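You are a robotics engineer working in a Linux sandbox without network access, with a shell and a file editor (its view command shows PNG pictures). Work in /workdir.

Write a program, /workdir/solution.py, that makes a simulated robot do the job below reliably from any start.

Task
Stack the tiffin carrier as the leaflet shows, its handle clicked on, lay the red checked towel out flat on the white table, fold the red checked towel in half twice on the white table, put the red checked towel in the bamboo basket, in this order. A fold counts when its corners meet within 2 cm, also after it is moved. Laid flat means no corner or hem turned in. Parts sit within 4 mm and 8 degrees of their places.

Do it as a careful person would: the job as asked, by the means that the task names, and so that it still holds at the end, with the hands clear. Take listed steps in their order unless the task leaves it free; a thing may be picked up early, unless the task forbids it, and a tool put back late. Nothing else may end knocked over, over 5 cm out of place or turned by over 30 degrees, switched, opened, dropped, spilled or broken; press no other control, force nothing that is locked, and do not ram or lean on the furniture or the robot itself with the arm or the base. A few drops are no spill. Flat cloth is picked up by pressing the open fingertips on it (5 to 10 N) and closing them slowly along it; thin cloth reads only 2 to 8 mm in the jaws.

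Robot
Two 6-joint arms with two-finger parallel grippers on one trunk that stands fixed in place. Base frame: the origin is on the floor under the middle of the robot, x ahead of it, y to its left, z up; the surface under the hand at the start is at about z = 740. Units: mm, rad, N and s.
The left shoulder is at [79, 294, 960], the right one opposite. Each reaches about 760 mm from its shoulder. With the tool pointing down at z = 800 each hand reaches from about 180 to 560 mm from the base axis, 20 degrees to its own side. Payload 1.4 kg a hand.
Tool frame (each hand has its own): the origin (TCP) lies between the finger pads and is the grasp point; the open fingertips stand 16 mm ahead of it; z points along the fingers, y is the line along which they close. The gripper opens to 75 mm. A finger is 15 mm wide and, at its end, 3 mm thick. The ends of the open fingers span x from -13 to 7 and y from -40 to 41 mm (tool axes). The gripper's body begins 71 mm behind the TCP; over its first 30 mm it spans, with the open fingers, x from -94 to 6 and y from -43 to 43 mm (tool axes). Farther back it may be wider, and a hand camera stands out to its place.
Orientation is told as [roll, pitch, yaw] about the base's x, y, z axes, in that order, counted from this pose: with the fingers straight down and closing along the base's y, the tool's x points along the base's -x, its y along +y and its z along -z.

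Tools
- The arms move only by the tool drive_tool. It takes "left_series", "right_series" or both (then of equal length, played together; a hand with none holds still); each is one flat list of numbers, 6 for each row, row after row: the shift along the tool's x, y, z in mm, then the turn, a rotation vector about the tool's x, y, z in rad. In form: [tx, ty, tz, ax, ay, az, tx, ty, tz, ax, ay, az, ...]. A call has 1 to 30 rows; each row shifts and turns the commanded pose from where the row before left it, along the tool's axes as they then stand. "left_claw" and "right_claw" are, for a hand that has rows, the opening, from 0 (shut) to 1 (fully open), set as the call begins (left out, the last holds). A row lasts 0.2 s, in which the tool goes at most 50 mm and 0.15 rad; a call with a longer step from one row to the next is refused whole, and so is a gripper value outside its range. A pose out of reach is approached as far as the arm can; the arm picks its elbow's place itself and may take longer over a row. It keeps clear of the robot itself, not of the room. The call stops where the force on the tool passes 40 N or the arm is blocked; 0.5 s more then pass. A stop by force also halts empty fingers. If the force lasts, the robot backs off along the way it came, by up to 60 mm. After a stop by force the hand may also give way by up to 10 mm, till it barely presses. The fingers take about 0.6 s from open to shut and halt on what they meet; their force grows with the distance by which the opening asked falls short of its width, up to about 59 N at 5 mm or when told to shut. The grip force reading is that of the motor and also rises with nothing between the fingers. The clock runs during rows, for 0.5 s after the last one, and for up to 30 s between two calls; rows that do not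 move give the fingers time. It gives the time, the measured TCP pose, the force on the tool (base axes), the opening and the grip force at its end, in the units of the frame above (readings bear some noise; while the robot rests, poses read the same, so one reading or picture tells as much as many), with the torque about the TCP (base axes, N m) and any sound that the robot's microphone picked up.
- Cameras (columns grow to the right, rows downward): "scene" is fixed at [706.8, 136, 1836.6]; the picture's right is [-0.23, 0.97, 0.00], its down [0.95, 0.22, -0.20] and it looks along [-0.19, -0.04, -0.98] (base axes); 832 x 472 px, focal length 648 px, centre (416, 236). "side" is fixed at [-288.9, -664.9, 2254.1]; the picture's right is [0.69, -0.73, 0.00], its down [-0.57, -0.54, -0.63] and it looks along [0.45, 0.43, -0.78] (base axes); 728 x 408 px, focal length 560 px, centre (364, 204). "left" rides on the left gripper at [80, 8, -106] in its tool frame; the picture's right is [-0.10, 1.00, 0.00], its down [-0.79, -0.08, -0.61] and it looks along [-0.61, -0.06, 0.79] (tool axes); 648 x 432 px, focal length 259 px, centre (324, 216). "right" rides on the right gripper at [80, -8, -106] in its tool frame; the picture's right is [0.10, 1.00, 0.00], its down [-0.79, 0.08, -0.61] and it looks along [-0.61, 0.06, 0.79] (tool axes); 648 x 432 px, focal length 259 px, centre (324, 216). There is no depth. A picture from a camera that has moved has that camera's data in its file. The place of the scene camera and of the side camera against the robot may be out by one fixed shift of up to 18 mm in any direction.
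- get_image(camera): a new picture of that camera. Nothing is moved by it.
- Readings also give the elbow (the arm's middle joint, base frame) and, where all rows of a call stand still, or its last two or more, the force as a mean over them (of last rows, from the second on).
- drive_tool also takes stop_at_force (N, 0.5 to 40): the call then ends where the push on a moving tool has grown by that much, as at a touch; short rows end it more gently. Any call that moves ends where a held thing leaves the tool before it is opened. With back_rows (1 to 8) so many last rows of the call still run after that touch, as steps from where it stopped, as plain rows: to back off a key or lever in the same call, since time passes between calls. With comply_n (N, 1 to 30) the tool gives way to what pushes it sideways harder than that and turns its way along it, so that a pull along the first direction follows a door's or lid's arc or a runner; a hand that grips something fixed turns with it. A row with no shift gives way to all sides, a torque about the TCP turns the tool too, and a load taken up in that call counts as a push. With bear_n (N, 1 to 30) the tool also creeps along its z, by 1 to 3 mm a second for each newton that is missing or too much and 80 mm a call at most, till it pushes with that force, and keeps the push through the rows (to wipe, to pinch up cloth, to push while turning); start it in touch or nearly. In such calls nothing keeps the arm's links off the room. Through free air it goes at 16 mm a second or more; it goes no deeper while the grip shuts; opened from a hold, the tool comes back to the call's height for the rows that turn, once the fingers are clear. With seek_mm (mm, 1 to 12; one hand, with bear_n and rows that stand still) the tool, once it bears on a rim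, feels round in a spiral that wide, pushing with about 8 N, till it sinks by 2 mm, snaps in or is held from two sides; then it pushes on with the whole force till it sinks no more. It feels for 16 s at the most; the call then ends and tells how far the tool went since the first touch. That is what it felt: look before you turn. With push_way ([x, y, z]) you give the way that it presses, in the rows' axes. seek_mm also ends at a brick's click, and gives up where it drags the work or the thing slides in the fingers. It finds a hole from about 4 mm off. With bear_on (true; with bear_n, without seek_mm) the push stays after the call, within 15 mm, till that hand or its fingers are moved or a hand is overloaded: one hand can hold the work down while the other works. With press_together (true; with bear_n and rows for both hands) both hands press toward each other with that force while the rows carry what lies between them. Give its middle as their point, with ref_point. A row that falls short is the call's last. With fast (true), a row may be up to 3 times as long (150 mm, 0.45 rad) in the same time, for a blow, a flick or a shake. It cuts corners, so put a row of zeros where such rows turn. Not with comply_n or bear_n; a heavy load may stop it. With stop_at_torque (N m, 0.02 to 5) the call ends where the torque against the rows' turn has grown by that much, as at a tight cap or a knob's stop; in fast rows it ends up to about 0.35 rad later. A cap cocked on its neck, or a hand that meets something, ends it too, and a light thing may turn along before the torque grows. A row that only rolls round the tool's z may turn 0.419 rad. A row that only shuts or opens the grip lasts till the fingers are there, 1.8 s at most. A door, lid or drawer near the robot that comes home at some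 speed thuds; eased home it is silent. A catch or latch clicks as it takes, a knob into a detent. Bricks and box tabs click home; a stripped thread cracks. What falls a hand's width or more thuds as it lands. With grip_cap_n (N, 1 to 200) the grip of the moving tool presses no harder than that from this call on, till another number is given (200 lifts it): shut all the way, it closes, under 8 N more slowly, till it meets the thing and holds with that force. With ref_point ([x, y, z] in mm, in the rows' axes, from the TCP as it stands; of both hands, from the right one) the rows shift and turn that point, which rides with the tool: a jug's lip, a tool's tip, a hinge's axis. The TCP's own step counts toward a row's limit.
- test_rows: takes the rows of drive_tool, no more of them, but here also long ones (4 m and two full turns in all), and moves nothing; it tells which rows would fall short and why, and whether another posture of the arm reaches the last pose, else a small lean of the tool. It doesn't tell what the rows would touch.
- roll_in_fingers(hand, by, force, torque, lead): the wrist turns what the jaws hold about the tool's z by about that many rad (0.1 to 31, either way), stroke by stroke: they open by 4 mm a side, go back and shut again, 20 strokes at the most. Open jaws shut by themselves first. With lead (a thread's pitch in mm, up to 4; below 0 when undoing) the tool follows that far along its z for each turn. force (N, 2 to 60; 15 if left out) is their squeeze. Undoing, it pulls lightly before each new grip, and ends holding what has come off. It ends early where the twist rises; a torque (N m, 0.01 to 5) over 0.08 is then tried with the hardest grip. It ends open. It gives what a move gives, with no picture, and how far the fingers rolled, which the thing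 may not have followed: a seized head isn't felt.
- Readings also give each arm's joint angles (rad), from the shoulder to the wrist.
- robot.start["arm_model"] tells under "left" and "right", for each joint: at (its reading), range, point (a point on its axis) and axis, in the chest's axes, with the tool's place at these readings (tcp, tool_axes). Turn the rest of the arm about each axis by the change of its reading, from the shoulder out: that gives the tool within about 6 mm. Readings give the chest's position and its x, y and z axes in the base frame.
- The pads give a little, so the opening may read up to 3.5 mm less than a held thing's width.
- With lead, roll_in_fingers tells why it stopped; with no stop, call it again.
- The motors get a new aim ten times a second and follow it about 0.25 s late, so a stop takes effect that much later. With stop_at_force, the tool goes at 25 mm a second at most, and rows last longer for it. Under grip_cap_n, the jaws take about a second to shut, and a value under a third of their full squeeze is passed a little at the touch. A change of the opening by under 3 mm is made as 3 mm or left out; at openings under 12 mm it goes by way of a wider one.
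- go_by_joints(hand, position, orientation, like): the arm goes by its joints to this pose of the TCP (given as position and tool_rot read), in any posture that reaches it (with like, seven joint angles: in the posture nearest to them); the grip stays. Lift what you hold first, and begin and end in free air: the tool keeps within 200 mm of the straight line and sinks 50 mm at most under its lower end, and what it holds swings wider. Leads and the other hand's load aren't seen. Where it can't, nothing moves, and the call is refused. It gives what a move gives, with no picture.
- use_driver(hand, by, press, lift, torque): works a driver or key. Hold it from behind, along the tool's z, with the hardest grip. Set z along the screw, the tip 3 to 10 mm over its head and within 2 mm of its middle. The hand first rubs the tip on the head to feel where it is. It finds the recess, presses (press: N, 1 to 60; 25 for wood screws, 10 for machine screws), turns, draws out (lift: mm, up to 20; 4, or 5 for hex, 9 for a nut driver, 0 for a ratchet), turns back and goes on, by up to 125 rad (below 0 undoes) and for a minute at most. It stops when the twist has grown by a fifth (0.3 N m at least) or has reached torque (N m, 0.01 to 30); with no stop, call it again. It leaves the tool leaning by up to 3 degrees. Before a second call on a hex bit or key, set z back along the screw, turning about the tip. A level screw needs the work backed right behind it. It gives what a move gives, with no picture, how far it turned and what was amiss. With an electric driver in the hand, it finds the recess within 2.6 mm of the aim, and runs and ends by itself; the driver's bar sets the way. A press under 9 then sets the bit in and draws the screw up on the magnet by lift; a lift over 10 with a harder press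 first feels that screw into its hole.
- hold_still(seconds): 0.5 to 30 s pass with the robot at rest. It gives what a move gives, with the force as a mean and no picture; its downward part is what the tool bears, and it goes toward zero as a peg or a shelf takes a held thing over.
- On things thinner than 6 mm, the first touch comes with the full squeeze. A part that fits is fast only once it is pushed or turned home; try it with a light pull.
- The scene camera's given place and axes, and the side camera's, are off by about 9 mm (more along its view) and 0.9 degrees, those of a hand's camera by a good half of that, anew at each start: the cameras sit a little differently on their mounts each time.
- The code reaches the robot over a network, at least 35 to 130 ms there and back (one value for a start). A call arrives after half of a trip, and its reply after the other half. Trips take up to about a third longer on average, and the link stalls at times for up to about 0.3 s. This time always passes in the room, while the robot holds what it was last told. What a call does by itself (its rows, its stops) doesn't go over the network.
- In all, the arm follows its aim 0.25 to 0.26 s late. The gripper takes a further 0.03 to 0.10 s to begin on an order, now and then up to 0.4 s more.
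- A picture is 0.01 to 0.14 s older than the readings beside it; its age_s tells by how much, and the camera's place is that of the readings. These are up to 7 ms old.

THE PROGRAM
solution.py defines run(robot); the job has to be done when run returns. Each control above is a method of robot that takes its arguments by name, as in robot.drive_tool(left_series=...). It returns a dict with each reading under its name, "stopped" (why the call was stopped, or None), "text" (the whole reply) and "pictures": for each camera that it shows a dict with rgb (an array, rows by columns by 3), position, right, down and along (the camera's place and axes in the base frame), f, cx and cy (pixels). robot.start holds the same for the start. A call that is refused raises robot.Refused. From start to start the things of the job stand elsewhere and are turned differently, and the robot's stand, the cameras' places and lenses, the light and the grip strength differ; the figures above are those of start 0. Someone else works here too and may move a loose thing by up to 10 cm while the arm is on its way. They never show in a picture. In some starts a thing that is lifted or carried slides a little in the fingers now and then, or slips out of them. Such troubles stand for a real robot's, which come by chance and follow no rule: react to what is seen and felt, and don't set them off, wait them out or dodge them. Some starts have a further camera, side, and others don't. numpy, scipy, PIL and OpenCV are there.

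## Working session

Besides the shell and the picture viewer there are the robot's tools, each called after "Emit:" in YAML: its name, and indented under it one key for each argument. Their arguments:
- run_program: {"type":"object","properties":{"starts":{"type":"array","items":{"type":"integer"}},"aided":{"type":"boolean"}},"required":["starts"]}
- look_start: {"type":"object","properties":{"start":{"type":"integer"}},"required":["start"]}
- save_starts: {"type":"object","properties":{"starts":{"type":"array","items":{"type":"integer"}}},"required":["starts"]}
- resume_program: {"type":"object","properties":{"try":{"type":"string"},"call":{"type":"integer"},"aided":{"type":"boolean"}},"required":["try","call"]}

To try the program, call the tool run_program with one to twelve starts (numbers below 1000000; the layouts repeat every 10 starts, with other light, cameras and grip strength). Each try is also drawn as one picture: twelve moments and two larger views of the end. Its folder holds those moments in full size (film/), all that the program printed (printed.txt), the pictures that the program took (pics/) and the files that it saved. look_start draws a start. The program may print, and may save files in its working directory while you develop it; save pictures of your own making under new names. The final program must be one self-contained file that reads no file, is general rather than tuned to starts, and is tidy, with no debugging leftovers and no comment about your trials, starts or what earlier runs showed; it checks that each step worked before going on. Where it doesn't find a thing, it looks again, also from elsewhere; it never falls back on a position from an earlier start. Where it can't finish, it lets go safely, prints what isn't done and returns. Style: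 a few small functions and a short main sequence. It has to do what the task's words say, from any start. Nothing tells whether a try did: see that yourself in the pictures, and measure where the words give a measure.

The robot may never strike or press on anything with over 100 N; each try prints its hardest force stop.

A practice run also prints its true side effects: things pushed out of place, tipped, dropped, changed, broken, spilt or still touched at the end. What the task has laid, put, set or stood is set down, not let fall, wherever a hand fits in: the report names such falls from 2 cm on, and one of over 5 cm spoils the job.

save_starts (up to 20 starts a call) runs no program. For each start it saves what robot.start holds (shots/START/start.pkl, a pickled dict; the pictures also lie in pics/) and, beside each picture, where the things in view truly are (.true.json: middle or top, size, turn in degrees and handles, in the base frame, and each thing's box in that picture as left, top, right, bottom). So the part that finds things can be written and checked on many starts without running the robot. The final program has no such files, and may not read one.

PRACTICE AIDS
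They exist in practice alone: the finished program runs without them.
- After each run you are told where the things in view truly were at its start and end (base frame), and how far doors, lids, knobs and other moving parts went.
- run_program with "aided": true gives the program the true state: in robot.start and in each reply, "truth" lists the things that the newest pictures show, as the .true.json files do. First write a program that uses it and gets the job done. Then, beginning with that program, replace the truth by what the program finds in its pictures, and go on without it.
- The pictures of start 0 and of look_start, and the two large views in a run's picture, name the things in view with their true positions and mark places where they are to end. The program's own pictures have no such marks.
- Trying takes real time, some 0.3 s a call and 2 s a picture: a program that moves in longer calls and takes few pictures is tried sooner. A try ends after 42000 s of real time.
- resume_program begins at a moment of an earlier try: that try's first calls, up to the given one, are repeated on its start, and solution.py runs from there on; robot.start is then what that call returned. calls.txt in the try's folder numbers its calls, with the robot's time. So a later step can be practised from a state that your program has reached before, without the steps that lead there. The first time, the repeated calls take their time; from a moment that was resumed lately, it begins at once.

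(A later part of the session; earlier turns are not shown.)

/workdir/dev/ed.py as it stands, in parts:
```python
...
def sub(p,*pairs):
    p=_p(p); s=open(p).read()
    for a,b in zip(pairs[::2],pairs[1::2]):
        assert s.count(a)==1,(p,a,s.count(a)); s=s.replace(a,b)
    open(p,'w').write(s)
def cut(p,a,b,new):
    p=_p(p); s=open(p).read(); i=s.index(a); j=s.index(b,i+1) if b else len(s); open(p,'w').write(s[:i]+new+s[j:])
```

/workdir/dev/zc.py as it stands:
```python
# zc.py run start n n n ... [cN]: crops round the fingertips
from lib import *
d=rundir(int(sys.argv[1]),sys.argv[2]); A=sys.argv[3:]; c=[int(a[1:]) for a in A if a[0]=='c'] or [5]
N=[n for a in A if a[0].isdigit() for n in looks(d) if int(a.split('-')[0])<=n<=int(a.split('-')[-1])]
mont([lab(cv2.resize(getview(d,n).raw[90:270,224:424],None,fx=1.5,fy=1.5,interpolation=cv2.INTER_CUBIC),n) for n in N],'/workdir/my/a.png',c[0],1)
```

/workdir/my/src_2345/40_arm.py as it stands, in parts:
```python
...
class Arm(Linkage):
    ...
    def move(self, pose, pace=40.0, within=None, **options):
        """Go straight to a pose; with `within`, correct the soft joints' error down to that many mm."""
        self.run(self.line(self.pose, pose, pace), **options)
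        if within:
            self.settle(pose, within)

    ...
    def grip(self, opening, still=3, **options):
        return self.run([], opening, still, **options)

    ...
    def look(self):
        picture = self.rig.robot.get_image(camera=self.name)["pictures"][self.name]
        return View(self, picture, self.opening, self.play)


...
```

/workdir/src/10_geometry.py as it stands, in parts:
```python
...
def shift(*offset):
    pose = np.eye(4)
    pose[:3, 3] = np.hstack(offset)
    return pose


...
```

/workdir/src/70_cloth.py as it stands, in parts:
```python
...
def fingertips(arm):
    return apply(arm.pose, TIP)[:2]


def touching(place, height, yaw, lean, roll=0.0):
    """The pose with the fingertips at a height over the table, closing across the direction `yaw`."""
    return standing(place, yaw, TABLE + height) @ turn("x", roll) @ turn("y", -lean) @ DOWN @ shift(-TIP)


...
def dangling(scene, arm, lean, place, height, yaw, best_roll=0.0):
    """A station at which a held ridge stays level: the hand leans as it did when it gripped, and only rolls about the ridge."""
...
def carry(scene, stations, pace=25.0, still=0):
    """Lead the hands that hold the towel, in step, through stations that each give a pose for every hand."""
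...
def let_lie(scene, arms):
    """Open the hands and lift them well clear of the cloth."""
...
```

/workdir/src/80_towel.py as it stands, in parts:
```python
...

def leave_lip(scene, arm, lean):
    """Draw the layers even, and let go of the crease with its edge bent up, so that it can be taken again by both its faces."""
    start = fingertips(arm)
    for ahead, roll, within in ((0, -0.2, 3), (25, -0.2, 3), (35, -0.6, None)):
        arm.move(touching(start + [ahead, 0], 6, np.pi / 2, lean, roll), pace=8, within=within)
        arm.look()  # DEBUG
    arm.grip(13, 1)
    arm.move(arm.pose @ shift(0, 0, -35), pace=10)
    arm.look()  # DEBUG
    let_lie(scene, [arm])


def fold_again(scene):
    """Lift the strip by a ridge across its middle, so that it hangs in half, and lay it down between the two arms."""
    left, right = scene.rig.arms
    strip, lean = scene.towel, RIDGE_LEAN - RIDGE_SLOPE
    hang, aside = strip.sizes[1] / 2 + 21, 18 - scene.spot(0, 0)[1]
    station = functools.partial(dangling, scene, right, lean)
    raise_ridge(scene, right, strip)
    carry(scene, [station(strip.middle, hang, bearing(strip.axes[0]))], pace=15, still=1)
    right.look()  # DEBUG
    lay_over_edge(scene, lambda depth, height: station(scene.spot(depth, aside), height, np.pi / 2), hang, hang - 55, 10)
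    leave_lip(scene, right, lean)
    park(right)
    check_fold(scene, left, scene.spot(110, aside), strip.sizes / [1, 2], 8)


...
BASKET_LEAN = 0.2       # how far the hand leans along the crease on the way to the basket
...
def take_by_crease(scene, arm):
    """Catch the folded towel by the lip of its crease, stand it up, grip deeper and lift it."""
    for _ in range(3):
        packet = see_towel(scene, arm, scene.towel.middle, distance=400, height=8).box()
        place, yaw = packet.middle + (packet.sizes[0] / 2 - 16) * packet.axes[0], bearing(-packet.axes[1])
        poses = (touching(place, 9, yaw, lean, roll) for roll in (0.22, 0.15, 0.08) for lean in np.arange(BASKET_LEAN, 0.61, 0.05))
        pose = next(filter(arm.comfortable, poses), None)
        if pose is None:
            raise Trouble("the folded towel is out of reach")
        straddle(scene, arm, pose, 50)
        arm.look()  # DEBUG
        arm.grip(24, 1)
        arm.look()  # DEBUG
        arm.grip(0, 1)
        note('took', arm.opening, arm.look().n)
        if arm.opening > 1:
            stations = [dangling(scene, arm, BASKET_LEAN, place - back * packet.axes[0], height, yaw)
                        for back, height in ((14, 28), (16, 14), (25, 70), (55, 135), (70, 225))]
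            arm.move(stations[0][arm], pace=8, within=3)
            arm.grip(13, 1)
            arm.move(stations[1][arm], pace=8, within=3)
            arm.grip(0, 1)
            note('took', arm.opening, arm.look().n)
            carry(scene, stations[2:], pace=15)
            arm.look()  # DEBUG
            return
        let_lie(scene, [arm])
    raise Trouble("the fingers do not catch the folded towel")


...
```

```bash
cd /workdir; cat src/40_arm*; cat dev/x25.py dev/x24.py dev/resume.py dev/debug.py dev/build.sh dev/ed.py
```

```text
# ---------------------------------------------------------------- moving

class Arm(Linkage):
    """One arm of the robot. All poses given to it and told by it are true ones."""

    def __init__(self, rig, name):
        super().__init__(name)
        self.rig = rig
        self.play = np.zeros(6)
        self.angles = self.joints(self.read_pose())
        self.mount[:3, 3] = apply(inv(self.read_pose()), rig.readings["pictures"][name]["position"])
        self.boxes = np.array([[[-40, -34, -62], [10, 34, -28]],                                    # roots of the fingers
                               [[-94, -48, -130], [10, 48, -62]],                                   # gripper body
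                               [[-110, -65, -280], [20, 65, -130]],                                 # wrist
                               [[0, -14, -150], [80, 14, -105]],                                    # camera stalk
                               [[66, 8 * self.side - 17, -132], [104, 8 * self.side + 17, -92]]])   # camera

    def reading(self, what):
        return self.rig.readings[f"{self.name}_{what}"]

    def read_pose(self):
        roll, pitch, yaw = self.reading("tool_rot")
        return shift(self.reading("position")) @ turn("z", yaw) @ turn("y", pitch) @ turn("x", roll) @ DOWN

    def follow(self):
        angles = self.joints(self.read_pose())
        self.play = np.clip(self.play - (angles - self.angles), -PLAY, PLAY)
        self.angles = angles

    @property
    def pose(self):
        return self.true_pose(self.angles + self.play, self.weight_torques(self.angles + self.faults[:6]), self.faults)

    @property
    def opening(self):
        return self.reading("opening")

    def line(self, start, end, pace=40.0, count=0):
        """Poses along the straight way; a wide turn goes round the side that the wrist allows."""
        yaw = (self.joints(end) - self.joints(start))[[0, 5]].sum()
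        yaw += wrapped(bearing((end @ inv(start))[:2, :2].ravel() @ [[1, 0], [0, -1], [0, 1], [1, 0]]) - yaw)
        rest = step_between(start, turn("z", -yaw) @ end)[3:]
        way = end[:3, 3] - start[:3, 3]
        count = max(count, 1 + int(norm(way) / pace), 1 + int((abs(yaw) + norm(rest)) / 0.135))
        poses = []
        for part in np.arange(1, count + 1) / count:
            pose = turn("z", yaw * part) @ start @ step_pose(np.r_[0, 0, 0, rest * part])
            pose[:3, 3] = start[:3, 3] + way * part
            poses.append(pose)
        return poses

    def sweep(self, start, end, pace=45.0):
        """Poses along the way on which all joints turn evenly."""
        error = self.shoulder_error(self.faults)
        first, last = (self.joints(inv(error) @ pose) for pose in (start, end))
        poses = [error @ self.links(q)[-1] for q in np.linspace(first, last, 9)]
        steps = np.array([step_between(a, b) for a, b in zip(poses, poses[1:])])
        count = 1 + int(8 * max(norm(steps[:, :3], axis=1).max() / pace, norm(steps[:, 3:], axis=1).max() / 0.135))
        return [error @ self.links(q)[-1] for q in np.linspace(first, last, count + 1)[1:]]

    def through(self, poses, pace=40.0):
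        return [pose for start, end in zip(poses, poses[1:]) for pose in self.line(start, end, pace)]

    def rows(self, path):
        poses = [self.read_pose()] + [self.links(self.motor_angles(pose) - self.play)[-1] for pose in path]
        return [step_between(start, end) for start, end in zip(poses, poses[1:])]

    def clearance(self, pose, obstacles):
        """The gap between forearm and hand, fingertips aside, and the obstacles or the table."""
        middles, halves = self.boxes.mean(1), np.diff(self.boxes, axis=1)[:, 0] / 2
        gaps = np.maximum(abs(apply(inv(pose), obstacles)[:, None] - middles) - halves, 0)
        lowest = apply(pose, middles)[:, 2] - halves @ abs(pose[2, :3])
        forearm = np.linspace(*self.links(self.joints(pose))[2:4, :3, 3], 7)
        return min(norm(gaps, axis=-1).min(), cdist(forearm, obstacles).min() - 35, lowest.min() - TABLE + 12)

    def run(self, path, claw=None, still=0, **options):
        return self.rig.drive({self: path}, claw, still, **options)

    def move(self, pose, pace=40.0, within=None, **options):
        """Go straight to a pose; with `within`, correct the soft joints' error down to that many mm."""
        self.run(self.line(self.pose, pose, pace), **options)
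        if within:
            self.settle(pose, within)

    def settle(self, pose, within):
        for attempt in range(8):
            error = step_between(self.pose, pose)
            if norm(error[:3]) < within and norm(error[3:]) * 100 < within:
                return
            if attempt > 4 and norm(error[:3]) > 8:
                raise Trouble(f"the {self.name} hand is blocked")
            self.run(self.line(self.pose, self.pose @ step_pose(error * (0.9 if attempt < 2 else 0.6))))

    def grip(self, opening, still=3, **options):
        return self.run([], opening, still, **options)

    def press(self, force, still=12):
        """Push straight down with this force."""
        self.run([], still=still, bear_n=force, push_way=(-self.pose[2, :3]).tolist())

    def look(self):
        picture = self.rig.robot.get_image(camera=self.name)["pictures"][self.name]
        return View(self, picture, self.opening, self.play)


class Rig:
    """The robot with its two arms."""

    def __init__(self, robot):
        self.robot, self.readings, self.heard = robot, robot.start, ""
        self.left, self.right = self.arms = Arm(self, "left"), Arm(self, "right")

    def other(self, arm):
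        return self.arms[arm is self.left]

    def drive(self, paths, claw=None, still=0, **options):
        """Follow paths of equal length, one for each arm named; True at a touch. `claw` is an opening in mm."""
        if any(arm.leeway(pose) < -0.03 for arm, path in paths.items() for pose in path):
            raise Trouble("a move is out of reach")
        return self.play({arm: arm.rows(path) for arm, path in paths.items()}, claw, still, **options)

    def play(self, steps, claw=None, still=0, **options):
        rows = {arm: steps[arm] + [np.zeros(6)] * still for arm in steps}
        for first in range(0, max(map(len, rows.values())), 30):
            for arm in rows:
                options[f"{arm.name}_series"] = np.ravel(rows[arm][first:first + 30]).tolist()
                if claw is not None:
                    options[f"{arm.name}_claw"] = claw / 75
            self.readings = self.robot.drive_tool(**options)
            self.heard += str(self.readings.get("heard", ""))
            for arm in self.arms:
                arm.follow()
            if self.readings["stopped"] and "stop_at_force" in options:
                return True
            if self.readings["stopped"]:
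                raise Trouble(self.readings["stopped"])
        return False


def is_free(arm, path, obstacles, gap=8.0):
    return all(arm.leeway(pose) > 0.02 and arm.clearance(pose, obstacles) > gap for pose in path)


def route(arm, start, end, obstacles, load=()):
    """A way on which the hand, its fingertips and the points of its load pass above the obstacles."""
    points = np.vstack([TIP + [0, -25, 0], TIP, TIP + [0, 25, 0], *load])

    def passes(pose):
        offsets = apply(pose, points)[:, None] - obstacles
        return not ((norm(offsets[..., :2], axis=-1) < 22) & (offsets[..., 2] < 6)).any()

    def lifted(pose, height, inward):
        if height <= pose[2, 3] and not inward:
            return pose
        return arm.eased(shift(unit((arm.base - pose[:3, 3])[:2]) * inward, max(0, height - pose[2, 3])) @ pose)

    gap = min(10, arm.clearance(start, obstacles) - 1, arm.clearance(end, obstacles) - 1)
    detours = sorted(itertools.product((0, 110, 170, 215, 250, 275), (0, 40, 90, 150), (0, 40, 90, 150)), key=sum)
    for connect, (height, first, second) in itertools.product((arm.line, arm.sweep), detours):
        up, down = lifted(start, TABLE + height, first), lifted(end, TABLE + height, second)
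        if is_free(arm, (up, down), obstacles, gap):
            fine, path = (arm.line(start, up, pace) * (up is not start) + connect(up, down, pace)
                          + arm.line(down, end, pace) * (down is not end) for pace in (15, 30 if len(load) else 45))
            if is_free(arm, fine, obstacles, gap) and all(map(passes, fine[1:-2])):
                return path
    return None


def travel(arm, pose, obstacles, claw=None, within=None):
    path = route(arm, arm.pose, pose, obstacles, apply(inv(arm.hold), arm.held.body) if arm.held else ())
    if path is None:
        raise Trouble(f"the {arm.name} hand finds no free way")
    arm.run(path, claw)
    if within:
        arm.settle(pose, within)


def rise(arm, height):
    """Go straight up to a height over the table, or as far as the arm reaches."""
    poses = (arm.eased(raised(arm.pose, lift)) for lift in np.arange(20, TABLE + height + 20 - arm.pose[2, 3], 20))
    arm.run(arm.through([arm.pose, *itertools.takewhile(lambda pose: arm.leeway(pose) > 0.03, poses)]))


def run(robot):
    scene = resumed(robot)
    if scene.towel.sizes[0] > 250:
        note('flat', lies_flat(scene))
        persist(scene, [fold_once], lambda scene: None, tries=1)
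    persist(scene, [fold_again, put_in_basket], lambda scene: None, tries=1)
_loops = [0]
_ft = hem_ends
def hem_ends(scene, outline):
    _loops[0] += 1
    if _loops[0] > 8: raise RuntimeError('loop budget')
    return _ft(scene, outline)
def run(robot):
    scene = Scene(Rig(robot))
    survey(scene)
    persist(scene, [stack_carrier], survey, tries=6)
    keep_state(scene)
    persist(scene, [lay_flat], lambda scene: None, tries=4)
    persist(scene, [fold_once, fold_again, put_in_basket], lambda scene: None, tries=1)
    for arm in scene.rig.arms: park(arm)
def resumed(robot):
    import glob, pickle
    import os; S = [pickle.load(open(f, 'rb')) for f in glob.glob('/workdir/runs/*_%s/state*.pkl' % os.getcwd().split('_')[-1])]
    S = min(S, key=lambda s: norm(np.subtract(s['pos'], robot.start['left_position'])) + norm(np.subtract(s.get('rpos', robot.start['right_position']), robot.start['right_position'])) + 0.01 * ('rpos' not in s))
    robot.start['pictures'] = {h: dict(position=[0, 0, 0]) for h in ('left', 'right')}
    scene = Scene(Rig(robot))
    for arm, f, m in zip(scene.rig.arms, S['faults'], S['mounts']): arm.faults, arm.mount = f, m
    scene.frame, scene.edge = S['frame'], S['edge']
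    scene.mounted, scene.loose = scene.loose, []
    for part in scene.mounted: part.pose = raised(scene.frame, part.seat)
    robot.truth = {**S['truth'], **robot.truth}; robot.n = globals().get('CALL', S['n'])
    if S.get('box'): scene.towel = Box(*S['box'][:4], [Spot(*s) for s in S['box'][4]])
    scene.gauge = scene.frame[:2, 3] - S['truth']['tiffin frame']['centre'][:2] if S['truth'] else 0
    note('resumed', S['n'], scene.frame, scene.edge, scene.gauge)
    return scene
def snap(scene, cams=('scene',)):
    r = scene.rig.robot
    for c in cams:
        p = r.get_image(camera=c)['pictures'][c]['rgb']; cv2.imwrite('s%03d_%s.png' % (r.n, c), np.asarray(p)[..., ::-1]); note('snap', r.n)
def true_corners(scene):
    return np.array(scene.rig.robot.truth['red checked towel']['own_corners'])[:, :2] + scene.gauge
def tip(pose): return apply(pose, TIP)


# ==== development only ====
import pickle as _pk, time as _time, traceback as _tb, os as _os, re as _re
np.set_printoptions(precision=1, suppress=True, linewidth=200)
def _fmt(x):
    if isinstance(x, np.ndarray) and x.shape == (4, 4):
        R = x[:3, :3] if x[2, 2] > 0 else x[:3, :3] @ DOWN[:3, :3]
        return '<%.1f %.1f %.1f | y%.1f p%.1f r%.1f>' % (*x[:3, 3], *Rotation.from_matrix(R).as_euler('ZYX', degrees=True))
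    if isinstance(x, (float, np.floating)): return '%.2f' % x
    if isinstance(x, np.ndarray): return str(np.round(x, 1).tolist()).replace(' ', '')
    if isinstance(x, (list, tuple)): return '(' + ' '.join(map(_fmt, x)) + ')'
    return str(x)
def note(*a):
    with open('log.txt', 'a') as f: print(*map(_fmt, a), file=f)
class _Spy:
    def __init__(s, robot):
        s.r = robot; s.start = robot.start; s.Refused = robot.Refused; s.n = 0; s.seen = {}; s.truth = {}; s.tell(robot.start)
    def tell(s, r):
        for t in r.get('truth', []):
            s.truth[t['name']] = t
            if not _re.search('tier|tiffin|towel|basket', t['name']): continue
            d = (t.get('centre'), t.get('yaw'), t.get('tilt')) if 'own_corners' not in t else (np.array(t['own_corners']).astype(int).tolist(), t['lies_open'], t['top_z'])
            if d[0] and s.seen.get(t['name']) != d: s.seen[t['name']] = d; note('      TRUE', t['name'], str(d).replace('.0', '').replace(' ', ''))
    def get_image(s, **k):
        r = s.r.get_image(**k); s.n += 1; s.last = r; s.tell(r); return r
    def drive_tool(s, **k):
        r = s.r.drive_tool(**k); s.n += 1
        for h in ('left', 'right'):
            if h + '_series' in k:
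                _rig.readings = r; a = getattr(_rig, h); a.follow()
                note('   .', s.n, h[0], 't%.0f' % r['clock'], 'n%d' % (len(k[h + '_series']) // 6), a.pose @ shift(TIP), 'F', np.array(r[h + '_contact_force']), 'op', r[h + '_opening'], *[f'{a}={b}' for a, b in k.items() if 'series' not in a and 'claw' not in a])
        extra = {a: b for a, b in r.items() if b and not _re.match(r'(left|right)_|chest|clock|text|pictures|truth|stops so far|.*joints allow', a)}
        if extra: note('   !!', s.n, str(extra)[:330])
        s.tell(r); return r
    def __getattr__(s, a):
        s.n += 1; return getattr(s.r, a)
_init = Rig.__init__
def _init2(self, robot):
    global _rig
    _rig = self; _init(self, robot)
Rig.__init__ = _init2
_look = Arm.look
def _look2(self):
    v = _look(self); r = self.rig.robot; v.n = r.n; _os.makedirs('v', exist_ok=True)
    P = dict(r.last['pictures'][self.name]); P['rgb'] = cv2.imencode('.png', P['rgb'])[1]
    _pk.dump((self.name, P, self.opening, self.play, self.faults, dict(r.truth, mount=self.mount)), open('v/%03d.pkl' % r.n, 'wb')); note('   look', r.n, self.name); return v
Arm.look = _look2
_cal = calibrate
def calibrate(arms, *a):
    t = _time.time(); _cal(arms, *a)
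    for arm in arms: note('   cal', arm.name, np.degrees(arm.faults[:6]), arm.faults[10:13], arm.faults[16:19], '%.1fs' % (_time.time() - t), ''.join(str(len(d)) for v, d in a[0] if v.arm is arm))
_run = run
def run(robot):
    t = _time.time()
    try: _run(_Spy(robot))
    except Exception: note(_tb.format_exc()); print(_tb.format_exc()[-200:])
    note('real', _time.time() - t)
def keep_state(scene):
    r = scene.rig.robot; note('STATE', r.n)
    _pk.dump(dict(faults=[a.faults for a in scene.rig.arms], mounts=[a.mount for a in scene.rig.arms], frame=scene.frame, edge=scene.edge, n=r.n, truth=r.truth, pos=scene.rig.readings['left_position'], rpos=scene.rig.readings['right_position'], box=None if scene.towel is None else (*scene.towel[:4], [tuple(s) for s in scene.towel.corners])), open('state%d.pkl' % r.n, 'wb'))
#!/bin/bash
# build.sh [extra dev files placed before debug.py]
cd /workdir; cat src/*.py "$@" dev/debug.py > solution.py; python3 -m py_compile solution.py; rm -rf __pycache__
import glob
def _p(p): return '/workdir/'+p if '/' in p else glob.glob('/workdir/src/'+p+'*')[0]
def sub(p,*pairs):
    p=_p(p); s=open(p).read()
    for a,b in zip(pairs[::2],pairs[1::2]):
        assert s.count(a)==1,(p,a,s.count(a)); s=s.replace(a,b)
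    open(p,'w').write(s)
def cut(p,a,b,new):
    p=_p(p); s=open(p).read(); i=s.index(a); j=s.index(b,i+1) if b else len(s); open(p,'w').write(s[:i]+new+s[j:])
```

```bash
cd /workdir; cat dev/f2.py dev/f5.py
```

```text
# f2.py run start...: fold statistics from truth
from lib import *
for s in sys.argv[2:]:
    d=rundir(int(sys.argv[1]),s); L=open(d+'/log.txt').read().split('\n'); out=[]; on=False; C=None
    for l in L:
        if 'TRUE red' in l: C=np.array(eval(l[l.index('(')+1:l.index(']]')+2])); top=l.split(',')[-1][:-1]
        if l.startswith('STEP fold_once') or l.startswith('resumed'): on=True
        if l.startswith('STEP lay_flat'): on=False
        if not on: continue
        if l.startswith('VARIANT'): out.append(l[8:])
        if l.startswith('gather'): out.append('g'+l.split()[-2][:-1])
        if l.startswith('walk'): out.append('w'+l.split()[1][:-1])
        if l.startswith('FOLD'):
            D=cdist(C[:,:2],C[:,:2]); w=l.split()
            out.append('[%s %s s%s top%s]'%(np.sort(np.sort(D,1)[:,1])[[0,3]].astype(int) if D.max()>250 else int(D.max()),w[2],w[4][:-1],top))
        if l.startswith('STATE'): out.append('@'+l[6:])
        if l.startswith('TROUBLE'): out.append(l[8:50])
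    print(s,*out)
# f5.py run start...: corner heights (NL NR FL FR as they lay flat) at flat, strip, packet, basket + offsets
from lib import *
for s in sys.argv[2:]:
    d=rundir(int(sys.argv[1]),s); out=[]; o=None
    for l in open(d+'/log.txt'):
        if 'TRUE red' in l: C=np.array(eval(l[l.index('(')+1:l.index(']]')+2]))
        if l.startswith('STEP fold_once'):
            o=[(C[:,:2]@w).argmax() for w in ((-1,1),(-1,-1),(1,1),(1,-1))]; c=C[o]
            out=['z%s sides%s'%(c[:,2]-740,np.array([norm((c[i]-c[j])[:2]) for i,j in ((0,1),(2,3),(0,2),(1,3))]).astype(int))]
        if l.startswith('FOLD') and o:
            c=C[o]
            if cdist(C,C).max()>250: out.append('z%s near-far L%s R%s'%(c[:,2]-740,(c[0]-c[2])[:2],(c[1]-c[3])[:2]))
            else: c=c[[1,3,2,0]]; c=c-np.r_[c[:,:2].mean(0).astype(int),740]; out.append('x%s y%s z%s'%tuple(c.T))
    print(s,*[' '.join(o.split()).replace('[ ','[') for o in out],sep=' | ')
```

```bash
cd /workdir/dev; cat > e.py <<'EOF'
from ed import *
cut('80_towel','def leave_lip','def fold_again','''def leave_lip(scene, arm, lean):
    """Let go of the crease with its edge bent up, so that it can be taken again by both its faces."""
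    arm.move(touching(fingertips(arm) + [8, 0], 10, np.pi / 2, lean, -0.5), pace=8)
    arm.look()  # DEBUG
    arm.grip(13, 1)
    arm.move(arm.pose @ shift(0, 0, -35), pace=10)
    arm.look()  # DEBUG
    let_lie(scene, [arm])


''')
sub('80_towel','hang, hang - 55, 10)','hang, hang - 30, 10)')
cut('80_towel','            stations = [dangling(scene, arm, BASKET_LEAN, place - back','            arm.look()  # DEBUG\n            return','''            carry(scene, [dangling(scene, arm, BASKET_LEAN, place - back * packet.axes[0], height, yaw)
                          for back, height in ((15, 70), (55, 135), (70, 225))], pace=15)
''')
sub('80_towel','Catch the folded towel by the lip of its crease, stand it up, grip deeper and lift it.','Catch the folded towel by the lip of its crease and lift it.')
EOF
python3 e.py; ./build.sh dev/resume.py dev/x25.py; sed -n '/^def take_by_crease/,/^def way_in/p' ../src/80_towel.py
```

```text
def take_by_crease(scene, arm):
    """Catch the folded towel by the lip of its crease and lift it."""
    for _ in range(3):
        packet = see_towel(scene, arm, scene.towel.middle, distance=400, height=8).box()
        place, yaw = packet.middle + (packet.sizes[0] / 2 - 16) * packet.axes[0], bearing(-packet.axes[1])
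        poses = (touching(place, 9, yaw, lean, roll) for roll in (0.22, 0.15, 0.08) for lean in np.arange(BASKET_LEAN, 0.61, 0.05))
        pose = next(filter(arm.comfortable, poses), None)
        if pose is None:
            raise Trouble("the folded towel is out of reach")
        straddle(scene, arm, pose, 50)
        arm.look()  # DEBUG
        arm.grip(24, 1)
        arm.look()  # DEBUG
        arm.grip(0, 1)
        note('took', arm.opening, arm.look().n)
        if arm.opening > 1:
            carry(scene, [dangling(scene, arm, BASKET_LEAN, place - back * packet.axes[0], height, yaw)
                          for back, height in ((15, 70), (55, 135), (70, 225))], pace=15)
            arm.look()  # DEBUG
            return
        let_lie(scene, [arm])
    raise Trouble("the fingers do not catch the folded towel")


def way_in(scene, arm, basket):
```

Emit:
resume_program:
  try: "042_start65"
  call: 554
  aided: true

```text
start 65: the program ran to its end; ended at 899 s after 76 calls; force stops 0; side effects: none; picture: runs/051_start65/film.png
truly, at the start (base frame, mm): tiffin frame middle [416.0, 352.0, 831.0], turned -90.0 degrees; rice tier middle [466.0, 29.0, 766.0], turned 1.0 degrees; rendang tier middle [439.0, 195.0, 766.0], turned 175.0 degrees; green bean tier middle [569.0, 353.0, 766.0], turned -97.0 degrees; tiffin lid middle [642.0, 22.0, 753.0], turned 119.0 degrees; tiffin handle middle [580.0, 185.0, 749.0], turned -99.0 degrees; red checked towel middle [466.0, -245.0, 760.0], its own corners [[522.0, -164.0, 751.0], [500.0, -269.0, 741.0], [382.0, -347.0, 741.0], [472.0, -179.0, 741.0]], 20% lying open; white table top [737.0, 340.0, 740.0], turned -90.0 degrees; towel basket top [479.0, 593.0, 744.0], turned -92.0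 degrees
truly, at the end (base frame, mm): tiffin frame middle [416.0, 351.0, 831.0], turned -90.0 degrees; rice tier middle [415.0, 350.0, 770.0], turned 90.0 degrees; rendang tier middle [415.0, 350.0, 816.0], turned -89.0 degrees; green bean tier middle [415.0, 350.0, 862.0], turned -89.0 degrees; tiffin lid middle [417.0, 352.0, 895.0], turned 114.0 degrees; tiffin handle middle [416.0, 351.0, 923.0], turned 91.0 degrees; red checked towel middle [494.0, 597.0, 748.0], its own corners [[561.0, 694.0, 747.0], [577.0, 666.0, 745.0], [576.0, 670.0, 746.0], [578.0, 673.0, 747.0]], 28% lying open; white table top [737.0, 340.0, 740.0], turned -90.0 degrees; towel basket top [479.0, 593.0, 744.0], turned -92.0 degrees; bamboo basket middle [479.0, 593.0, 757.0], turned -92.0 degrees
```

```bash
cd /workdir/dev; python3 f2.py 51 65; grep -v '^   look' ../runs/051_start65/log.txt | cut -c1-170 | tail -75 | head -c 9000; cat nl.sh f4.py
```

```text
65 g3.8 w3.5 w3.5 w3.5 [17 [170.6,162.3] s16.9 top761] @598 [32 [167.7,182.0] s9.2 top764] @630
walk 3.50 574
   . 575 r t810 n3 <441.8 -40.1 773.1 | y-0.6 p-20.1 r0.1> F [-0.1,-0.9,-1.8] op 3.50
      TRUE red checked towel ([[402,120,745],[392,-184,746],[396,-184,742],[402,121,741]],0.42,808)
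   . 576 r t811 n1 <442.0 -40.5 774.2 | y-0.5 p-20.0 r-0.1> F [-0.2,-1.0,0.5] op 26.50
      TRUE red checked towel ([[402,120,744],[392,-185,746],[396,-185,742],[402,121,741]],0.42,791)
   . 577 r t812 n3 <420.9 -40.4 758.9 | y-0.3 p-19.9 r-0.2> F [1.8,1.6,-0.6] op 26.50
      TRUE red checked towel ([[402,120,744],[392,-185,746],[396,-185,742],[402,121,741]],0.42,790)
   . 578 r t814 n1 <420.7 -40.5 758.8 | y-0.3 p-19.9 r-0.2> F [0.6,-0.1,-0.2] op 3.50
      TRUE red checked towel ([[395,110,744],[392,-184,746],[395,-185,742],[395,111,741]],0.41,794)
walk 3.50 579
   . 580 r t817 n13 <418.9 -39.6 930.7 | y-0.5 p-6.4 r0.5> F [-1.9,-0.5,-1.1] op 3.50
      TRUE red checked towel ([[363,-28,779],[369,-73,782],[368,-62,775],[366,-41,774]],07,952)
      TRUE red checked towel ([[368,-22,779],[369,-75,783],[368,-63,775],[365,-36,774]],07,952)
   . 582 r t821 n16 <245.5 16.8 924.5 | y89.0 p-5.1 r0.1> F [0.2,0.5,-0.2] op 3.50
      TRUE red checked towel ([[246,-38,776],[305,-37,780],[289,-37,771],[263,-38,771]],07,949)
   . 583 r t826 n21 <452.2 25.2 761.3 | y91.1 p-6.9 r-3.2> F [-0.8,-1.0,2.4] op 3.50
      TRUE red checked towel ([[323,-48,748],[338,-53,741],[330,-47,742],[323,-48,743]],0.23,784)
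   . 584 r t827 n4 <468.7 22.8 747.9 | y92.6 p-4.7 r-29.6> F [2.7,4.0,1.4] op 3.50
      TRUE red checked towel ([[353,-49,748],[369,-54,741],[361,-48,742],[353,-48,743]],0.22,786)
   . 586 r t828 n1 <468.5 22.9 747.4 | y93.0 p-4.6 r-29.8> F [0.4,0.2,0.9] op 13.50
      TRUE red checked towel ([[353,-48,748],[369,-54,741],[360,-48,742],[353,-48,743]],0.23,782)
   . 587 r t830 n4 <450.5 17.9 769.4 | y93.1 p-4.1 r-28.8> F [1.4,0.7,0.1] op 13.50
      TRUE red checked towel ([[352,-48,748],[368,-54,741],[359,-48,742],[352,-48,743]],0.22,782)
      TRUE red checked towel ([[352,-48,748],[368,-54,741],[359,-48,742],[352,-48,743]],0.22,781)
   . 589 r t831 n1 <449.6 16.8 768.9 | y93.0 p-3.9 r-28.6> F [1.1,1.0,-0.3] op 20.50
      TRUE red checked towel ([[353,-48,749],[368,-54,741],[359,-48,742],[352,-48,743]],0.26,761)
   . 590 r t833 n6 <447.8 16.8 877.8 | y93.0 p-4.0 r-28.5> F [4.0,3.8,-0.4] op 20.50
   . 591 r t834 n5 <446.9 17.3 984.7 | y93.1 p-4.6 r-29.2> F [-2.7,-3.7,-2.3] op 20.50
   . 592 r t838 n16 <274.2 -398.4 984.1 | y-23.7 p0.1 r-0.6> F [3.1,-0.8,0.5] op 20.50
   . 593 l t841 n9 <377.8 35.4 943.7 | y-38.1 p-6.4 r0.2> F [2.1,-1.7,0.9] op 0.00
   . 595 l t842 n2 <332.5 66.6 943.1 | y-39.9 p0.4 r0.0> F [4.3,-3.8,1.2] op 0.00
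   . 597 l t844 n3 <412.0 -11.0 936.2 | y-40.9 p-14.4 r0.0> F [6.3,-4.3,1.2] op 0.00
towel 594,596,598 ([335.9,-54.6] 0.81) ([506.8,-72.2] 0.05) ([353.8,111.1] 0.02) ([518.9,65.1] 0.00)
FOLD [426.6,17.4] [170.6,162.3] [165.0,166.4] 16.90 (0.02 0.83 0.00 0.05)
STATE 598
STEP put_in_basket
   . 599 l t847 n12 <377.5 490.4 1010.6 | y32.3 p-11.7 r0.0> F [3.3,0.4,1.5] op 0.00
basket 0.77 <466.0 584.0 740.0 | y-2.6 p0.0 r0.0>
   . 601 l t850 n10 <354.1 63.7 989.2 | y-37.1 p-11.6 r-0.3> F [-4.3,3.3,-2.9] op 0.00
   . 603 l t852 n2 <296.7 106.0 996.8 | y-37.8 p-5.4 r-0.1> F [-3.1,2.3,-2.8] op 0.00
   . 605 l t854 n4 <404.9 6.2 982.1 | y-39.9 p-17.2 r-0.0> F [-4.7,3.8,-2.8] op 0.00
towel 602,604,606 ([334.1,-53.7] 0.83) ([505.8,-73.2] 0.08) ([353.5,112.2] 0.02) ([517.0,65.8] 0.00)
   . 607 l t856 n10 <490.2 5.9 798.8 | y-99.7 p-11.2 r13.0> F [0.6,-0.5,0.0] op 50.20
   . 608 l t858 n2 <495.4 9.3 759.8 | y-99.5 p-11.1 r13.0> F [-0.7,0.1,0.2] op 50.20
   . 609 l t859 n3 <495.8 9.8 749.9 | y-99.6 p-11.2 r13.1> F [2.2,-2.4,1.1] op 50.20
      TRUE red checked towel ([[353,-48,749],[368,-54,741],[359,-48,742],[352,-48,743]],0.26,760)
   . 611 l t864 n1 <495.7 9.8 749.6 | y-99.6 p-11.2 r13.2> F [-0.2,0.5,1.0] op 24.30
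      TRUE red checked towel ([[353,-48,749],[368,-54,741],[360,-48,742],[353,-48,743]],0.26,760)
   . 613 l t866 n1 <496.8 9.4 750.0 | y-99.6 p-11.2 r13.4> F [-0.4,0.8,0.9] op 3.00
      TRUE red checked towel ([[354,-47,749],[368,-54,741],[359,-48,742],[353,-47,743]],0.25,764)
took 3.00 614
   . 615 l t870 n18 <428.4 20.5 956.1 | y-98.2 p-11.1 r6.0> F [0.2,0.5,-1.8] op 2.70
      TRUE red checked towel ([[425,-41,798],[459,-41,793],[447,-37,790],[436,-28,789]],07,967)
      TRUE red checked towel ([[425,-38,798],[453,-40,792],[443,-36,790],[431,-27,789]],07,967)
   . 617 l t877 n30 <439.5 581.4 967.1 | y3.0 p-11.3 r8.3> F [5.2,3.4,0.7] op 2.70
      TRUE red checked towel ([[520,578,801],[498,604,791],[499,589,790],[498,584,788]],07,970)
   . 618 l t882 n21 <589.5 517.9 965.2 | y93.0 p-10.0 r-31.1> F [2.4,1.5,0.0] op 2.40
      TRUE red checked towel ([[623,600,807],[619,589,795],[627,585,795],[633,585,796]],08,969)
      TRUE red checked towel ([[626,601,807],[622,590,796],[630,586,796],[636,585,796]],08,969)
basket 0.40 <468.0 588.0 740.0 | y-2.6 p0.0 r0.0>
   . 620 l t885 n8 <619.7 578.5 938.7 | y94.9 p-8.2 r-41.3> F [0.2,0.4,-0.4] op 2.40
      TRUE red checked towel ([[656,654,780],[654,645,768],[662,642,768],[669,642,770]],09,943)
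   . 621 l t890 n23 <407.2 592.2 757.5 | y93.2 p-10.1 r-33.3> F [-0.9,-1.1,1.0] op 2.40
      TRUE red checked towel ([[562,694,746],[578,666,745],[576,670,746],[578,673,747]],0.27,768)
      TRUE red checked towel ([[561,694,746],[577,666,745],[576,670,746],[578,673,747]],0.27,768)
   . 623 l t892 n1 <404.9 592.2 757.4 | y93.4 p-9.7 r-33.0> F [0.7,0.9,-0.2] op 20.50
      TRUE red checked towel ([[561,694,747],[577,666,745],[576,670,746],[578,673,747]],0.28,764)
   . 624 l t893 n6 <403.4 589.7 860.9 | y93.4 p-9.3 r-32.0> F [1.7,2.3,-1.4] op 20.50
   . 625 l t896 n11 <424.5 551.5 941.8 | y35.7 p-12.2 r-0.1> F [-3.8,-2.9,-2.0] op 0.00
   . 627 l t898 n2 <493.9 551.1 926.7 | y30.7 p-20.0 r0.0> F [-4.3,-2.3,-0.7] op 0.00
   . 629 l t899 n3 <387.7 496.3 940.7 | y32.0 p-2.6 r0.2> F [4.4,1.9,1.7] op 0.00
towel 626,628,630 ([405.0,503.9] 0.77) ([397.8,672.4] 0.54) ([561.0,498.5] 0.08) ([552.4,683.4] 0.00)
FOLD [484.4,589.6] [167.7,182.0] [170.6,162.3] 9.27 (0.54 0.77 0.00 0.08)
STATE 630
real 347.37
#!/bin/bash
# nl.sh RUN START first last: looks that are not part of maps
python3 - "$@" <<'P'
import sys,glob
L=open(glob.glob('/workdir/runs/%03d_start%s/log.txt'%(int(sys.argv[1]),sys.argv[2]))[0]).read().split('\n')
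T=[n for l in L if l.startswith(('towel','close')) for n in l.split()[1].split(',')]
print(*[n for n in (l.split()[1] for l in L if l.startswith('   look')) if n not in T and int(sys.argv[3])<=int(n)<=int(sys.argv[4])])
P
# f4.py run start first last : corners in the frame of the moving hand (along ridge, across, up) per call
from lib import *
d=rundir(int(sys.argv[1]),sys.argv[2]); a,b=map(int,sys.argv[3:5]); n=0; last=None
G=gauge_of([x for x in sorted(glob.glob('/workdir/runs/*_start'+sys.argv[2])) if '\nsurvey' in open(x+'/log.txt').read()][-1])
for l in open(d+'/log.txt'):
    if l.startswith('   . '): w=l.split(); n=int(w[1]); P=PP(l[l.index('<'):]); op=l.split('op ')[1].split()[0]; hd=re.sub(r'\.\d','',l[l.index('<'):l.index('>')+1])
    if 'TRUE red' in l and a<=n<=b:
        C=apply(inv(G),np.array(eval(l[l.index('(')+1:l.index(']]')+2]))); F=shift(P[:3,3])@turn('z',bearing(P[:2,1])-np.pi/2); L=apply(inv(F),C).round().astype(int)
        if last is None or abs(L-last[0]).max()>4 or abs(float(op)-last[1])>1:
            last=L,float(op); print(n,w[2],hd.replace(' | ',' '),op[:-1],' '.join(str(list(map(int,r))).replace(' ','') for r in L.T),'D%d'%cdist(C,C).max(),l.split(',')[-1][:3])
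```

```bash
cd /workdir/dev; python3 zc.py 51 65 $(./nl.sh 51 65 581 622) c4; python3 f4.py 51 65 580 624
```

```text
580 r <418 -39 930 y-0 p-6 r0> 3.5 [-75,-69,-70,-72] [6,-39,-28,-7] [-152,-149,-156,-157] D45 952
580 r <418 -39 930 y-0 p-6 r0> 3.5 [-70,-69,-70,-73] [12,-41,-29,-2] [-152,-148,-156,-157] D53 952
582 r <245 16 924 y89 p-5 r0> 3.5 [-60,-58,-58,-60] [17,-42,-26,0] [-148,-144,-154,-154] D59 949
583 r <452 25 761 y91 p-6 r-3> 3.5 [-77,-82,-76,-77] [149,134,142,149] [-13,-20,-19,-18] D17 784
584 r <468 22 747 y92 p-4 r-29> 3.5 [-77,-82,-76,-76] [135,119,127,135] [0,-7,-6,-5] D18 786
586 r <468 22 747 y93 p-4 r-29> 13.5 [-75,-82,-76,-75] [135,119,128,135] [1,-6,-5,-4] D18 782
587 r <450 17 769 y93 p-4 r-28> 13.5 [-70,-76,-70,-70] [118,103,111,118] [-21,-28,-27,-26] D18 782
589 r <449 16 768 y93 p-3 r-28> 20.5 [-68,-75,-69,-68] [117,102,111,118] [-20,-28,-27,-26] D18 761
609 l <495 9 749 y-99 p-11 r13> 50.2 [82,87,82,83] [-153,-137,-147,-154] [-1,-9,-8,-7] D18 760
611 l <495 9 749 y-99 p-11 r13> 24.3 [82,87,82,82] [-153,-137,-146,-153] [-1,-9,-8,-7] D18 760
613 l <496 9 750 y-99 p-11 r13> 3.0 [81,86,81,81] [-153,-138,-148,-154] [-1,-9,-8,-7] D17 764
615 l <428 20 956 y-98 p-11 r6> 2.7 [70,66,63,55] [-14,20,8,-4] [-158,-163,-166,-167] D34 967
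615 l <428 20 956 y-98 p-11 r6> 2.7 [67,65,63,55] [-14,14,3,-10] [-158,-164,-166,-167] D28 967
617 l <439 581 967 y3 p-11 r8> 2.7 [65,46,45,44] [-15,12,-3,-7] [-166,-176,-177,-179] D35 970
618 l <589 517 965 y93 p-10 r-31> 2.4 [76,64,61,61] [-15,-12,-20,-26] [-158,-170,-170,-169] D21 969
620 l <619 578 938 y94 p-8 r-41> 2.4 [69,60,57,57] [-20,-18,-26,-33] [-159,-171,-171,-169] D20 943
621 l <407 592 757 y93 p-10 r-33> 2.4 [103,76,80,83] [-136,-153,-151,-153] [-12,-12,-12,-10] D32 768
623 l <404 592 757 y93 p-9 r-33> 20.5 [102,74,78,82] [-138,-155,-154,-156] [-10,-12,-11,-10] D32 764
```

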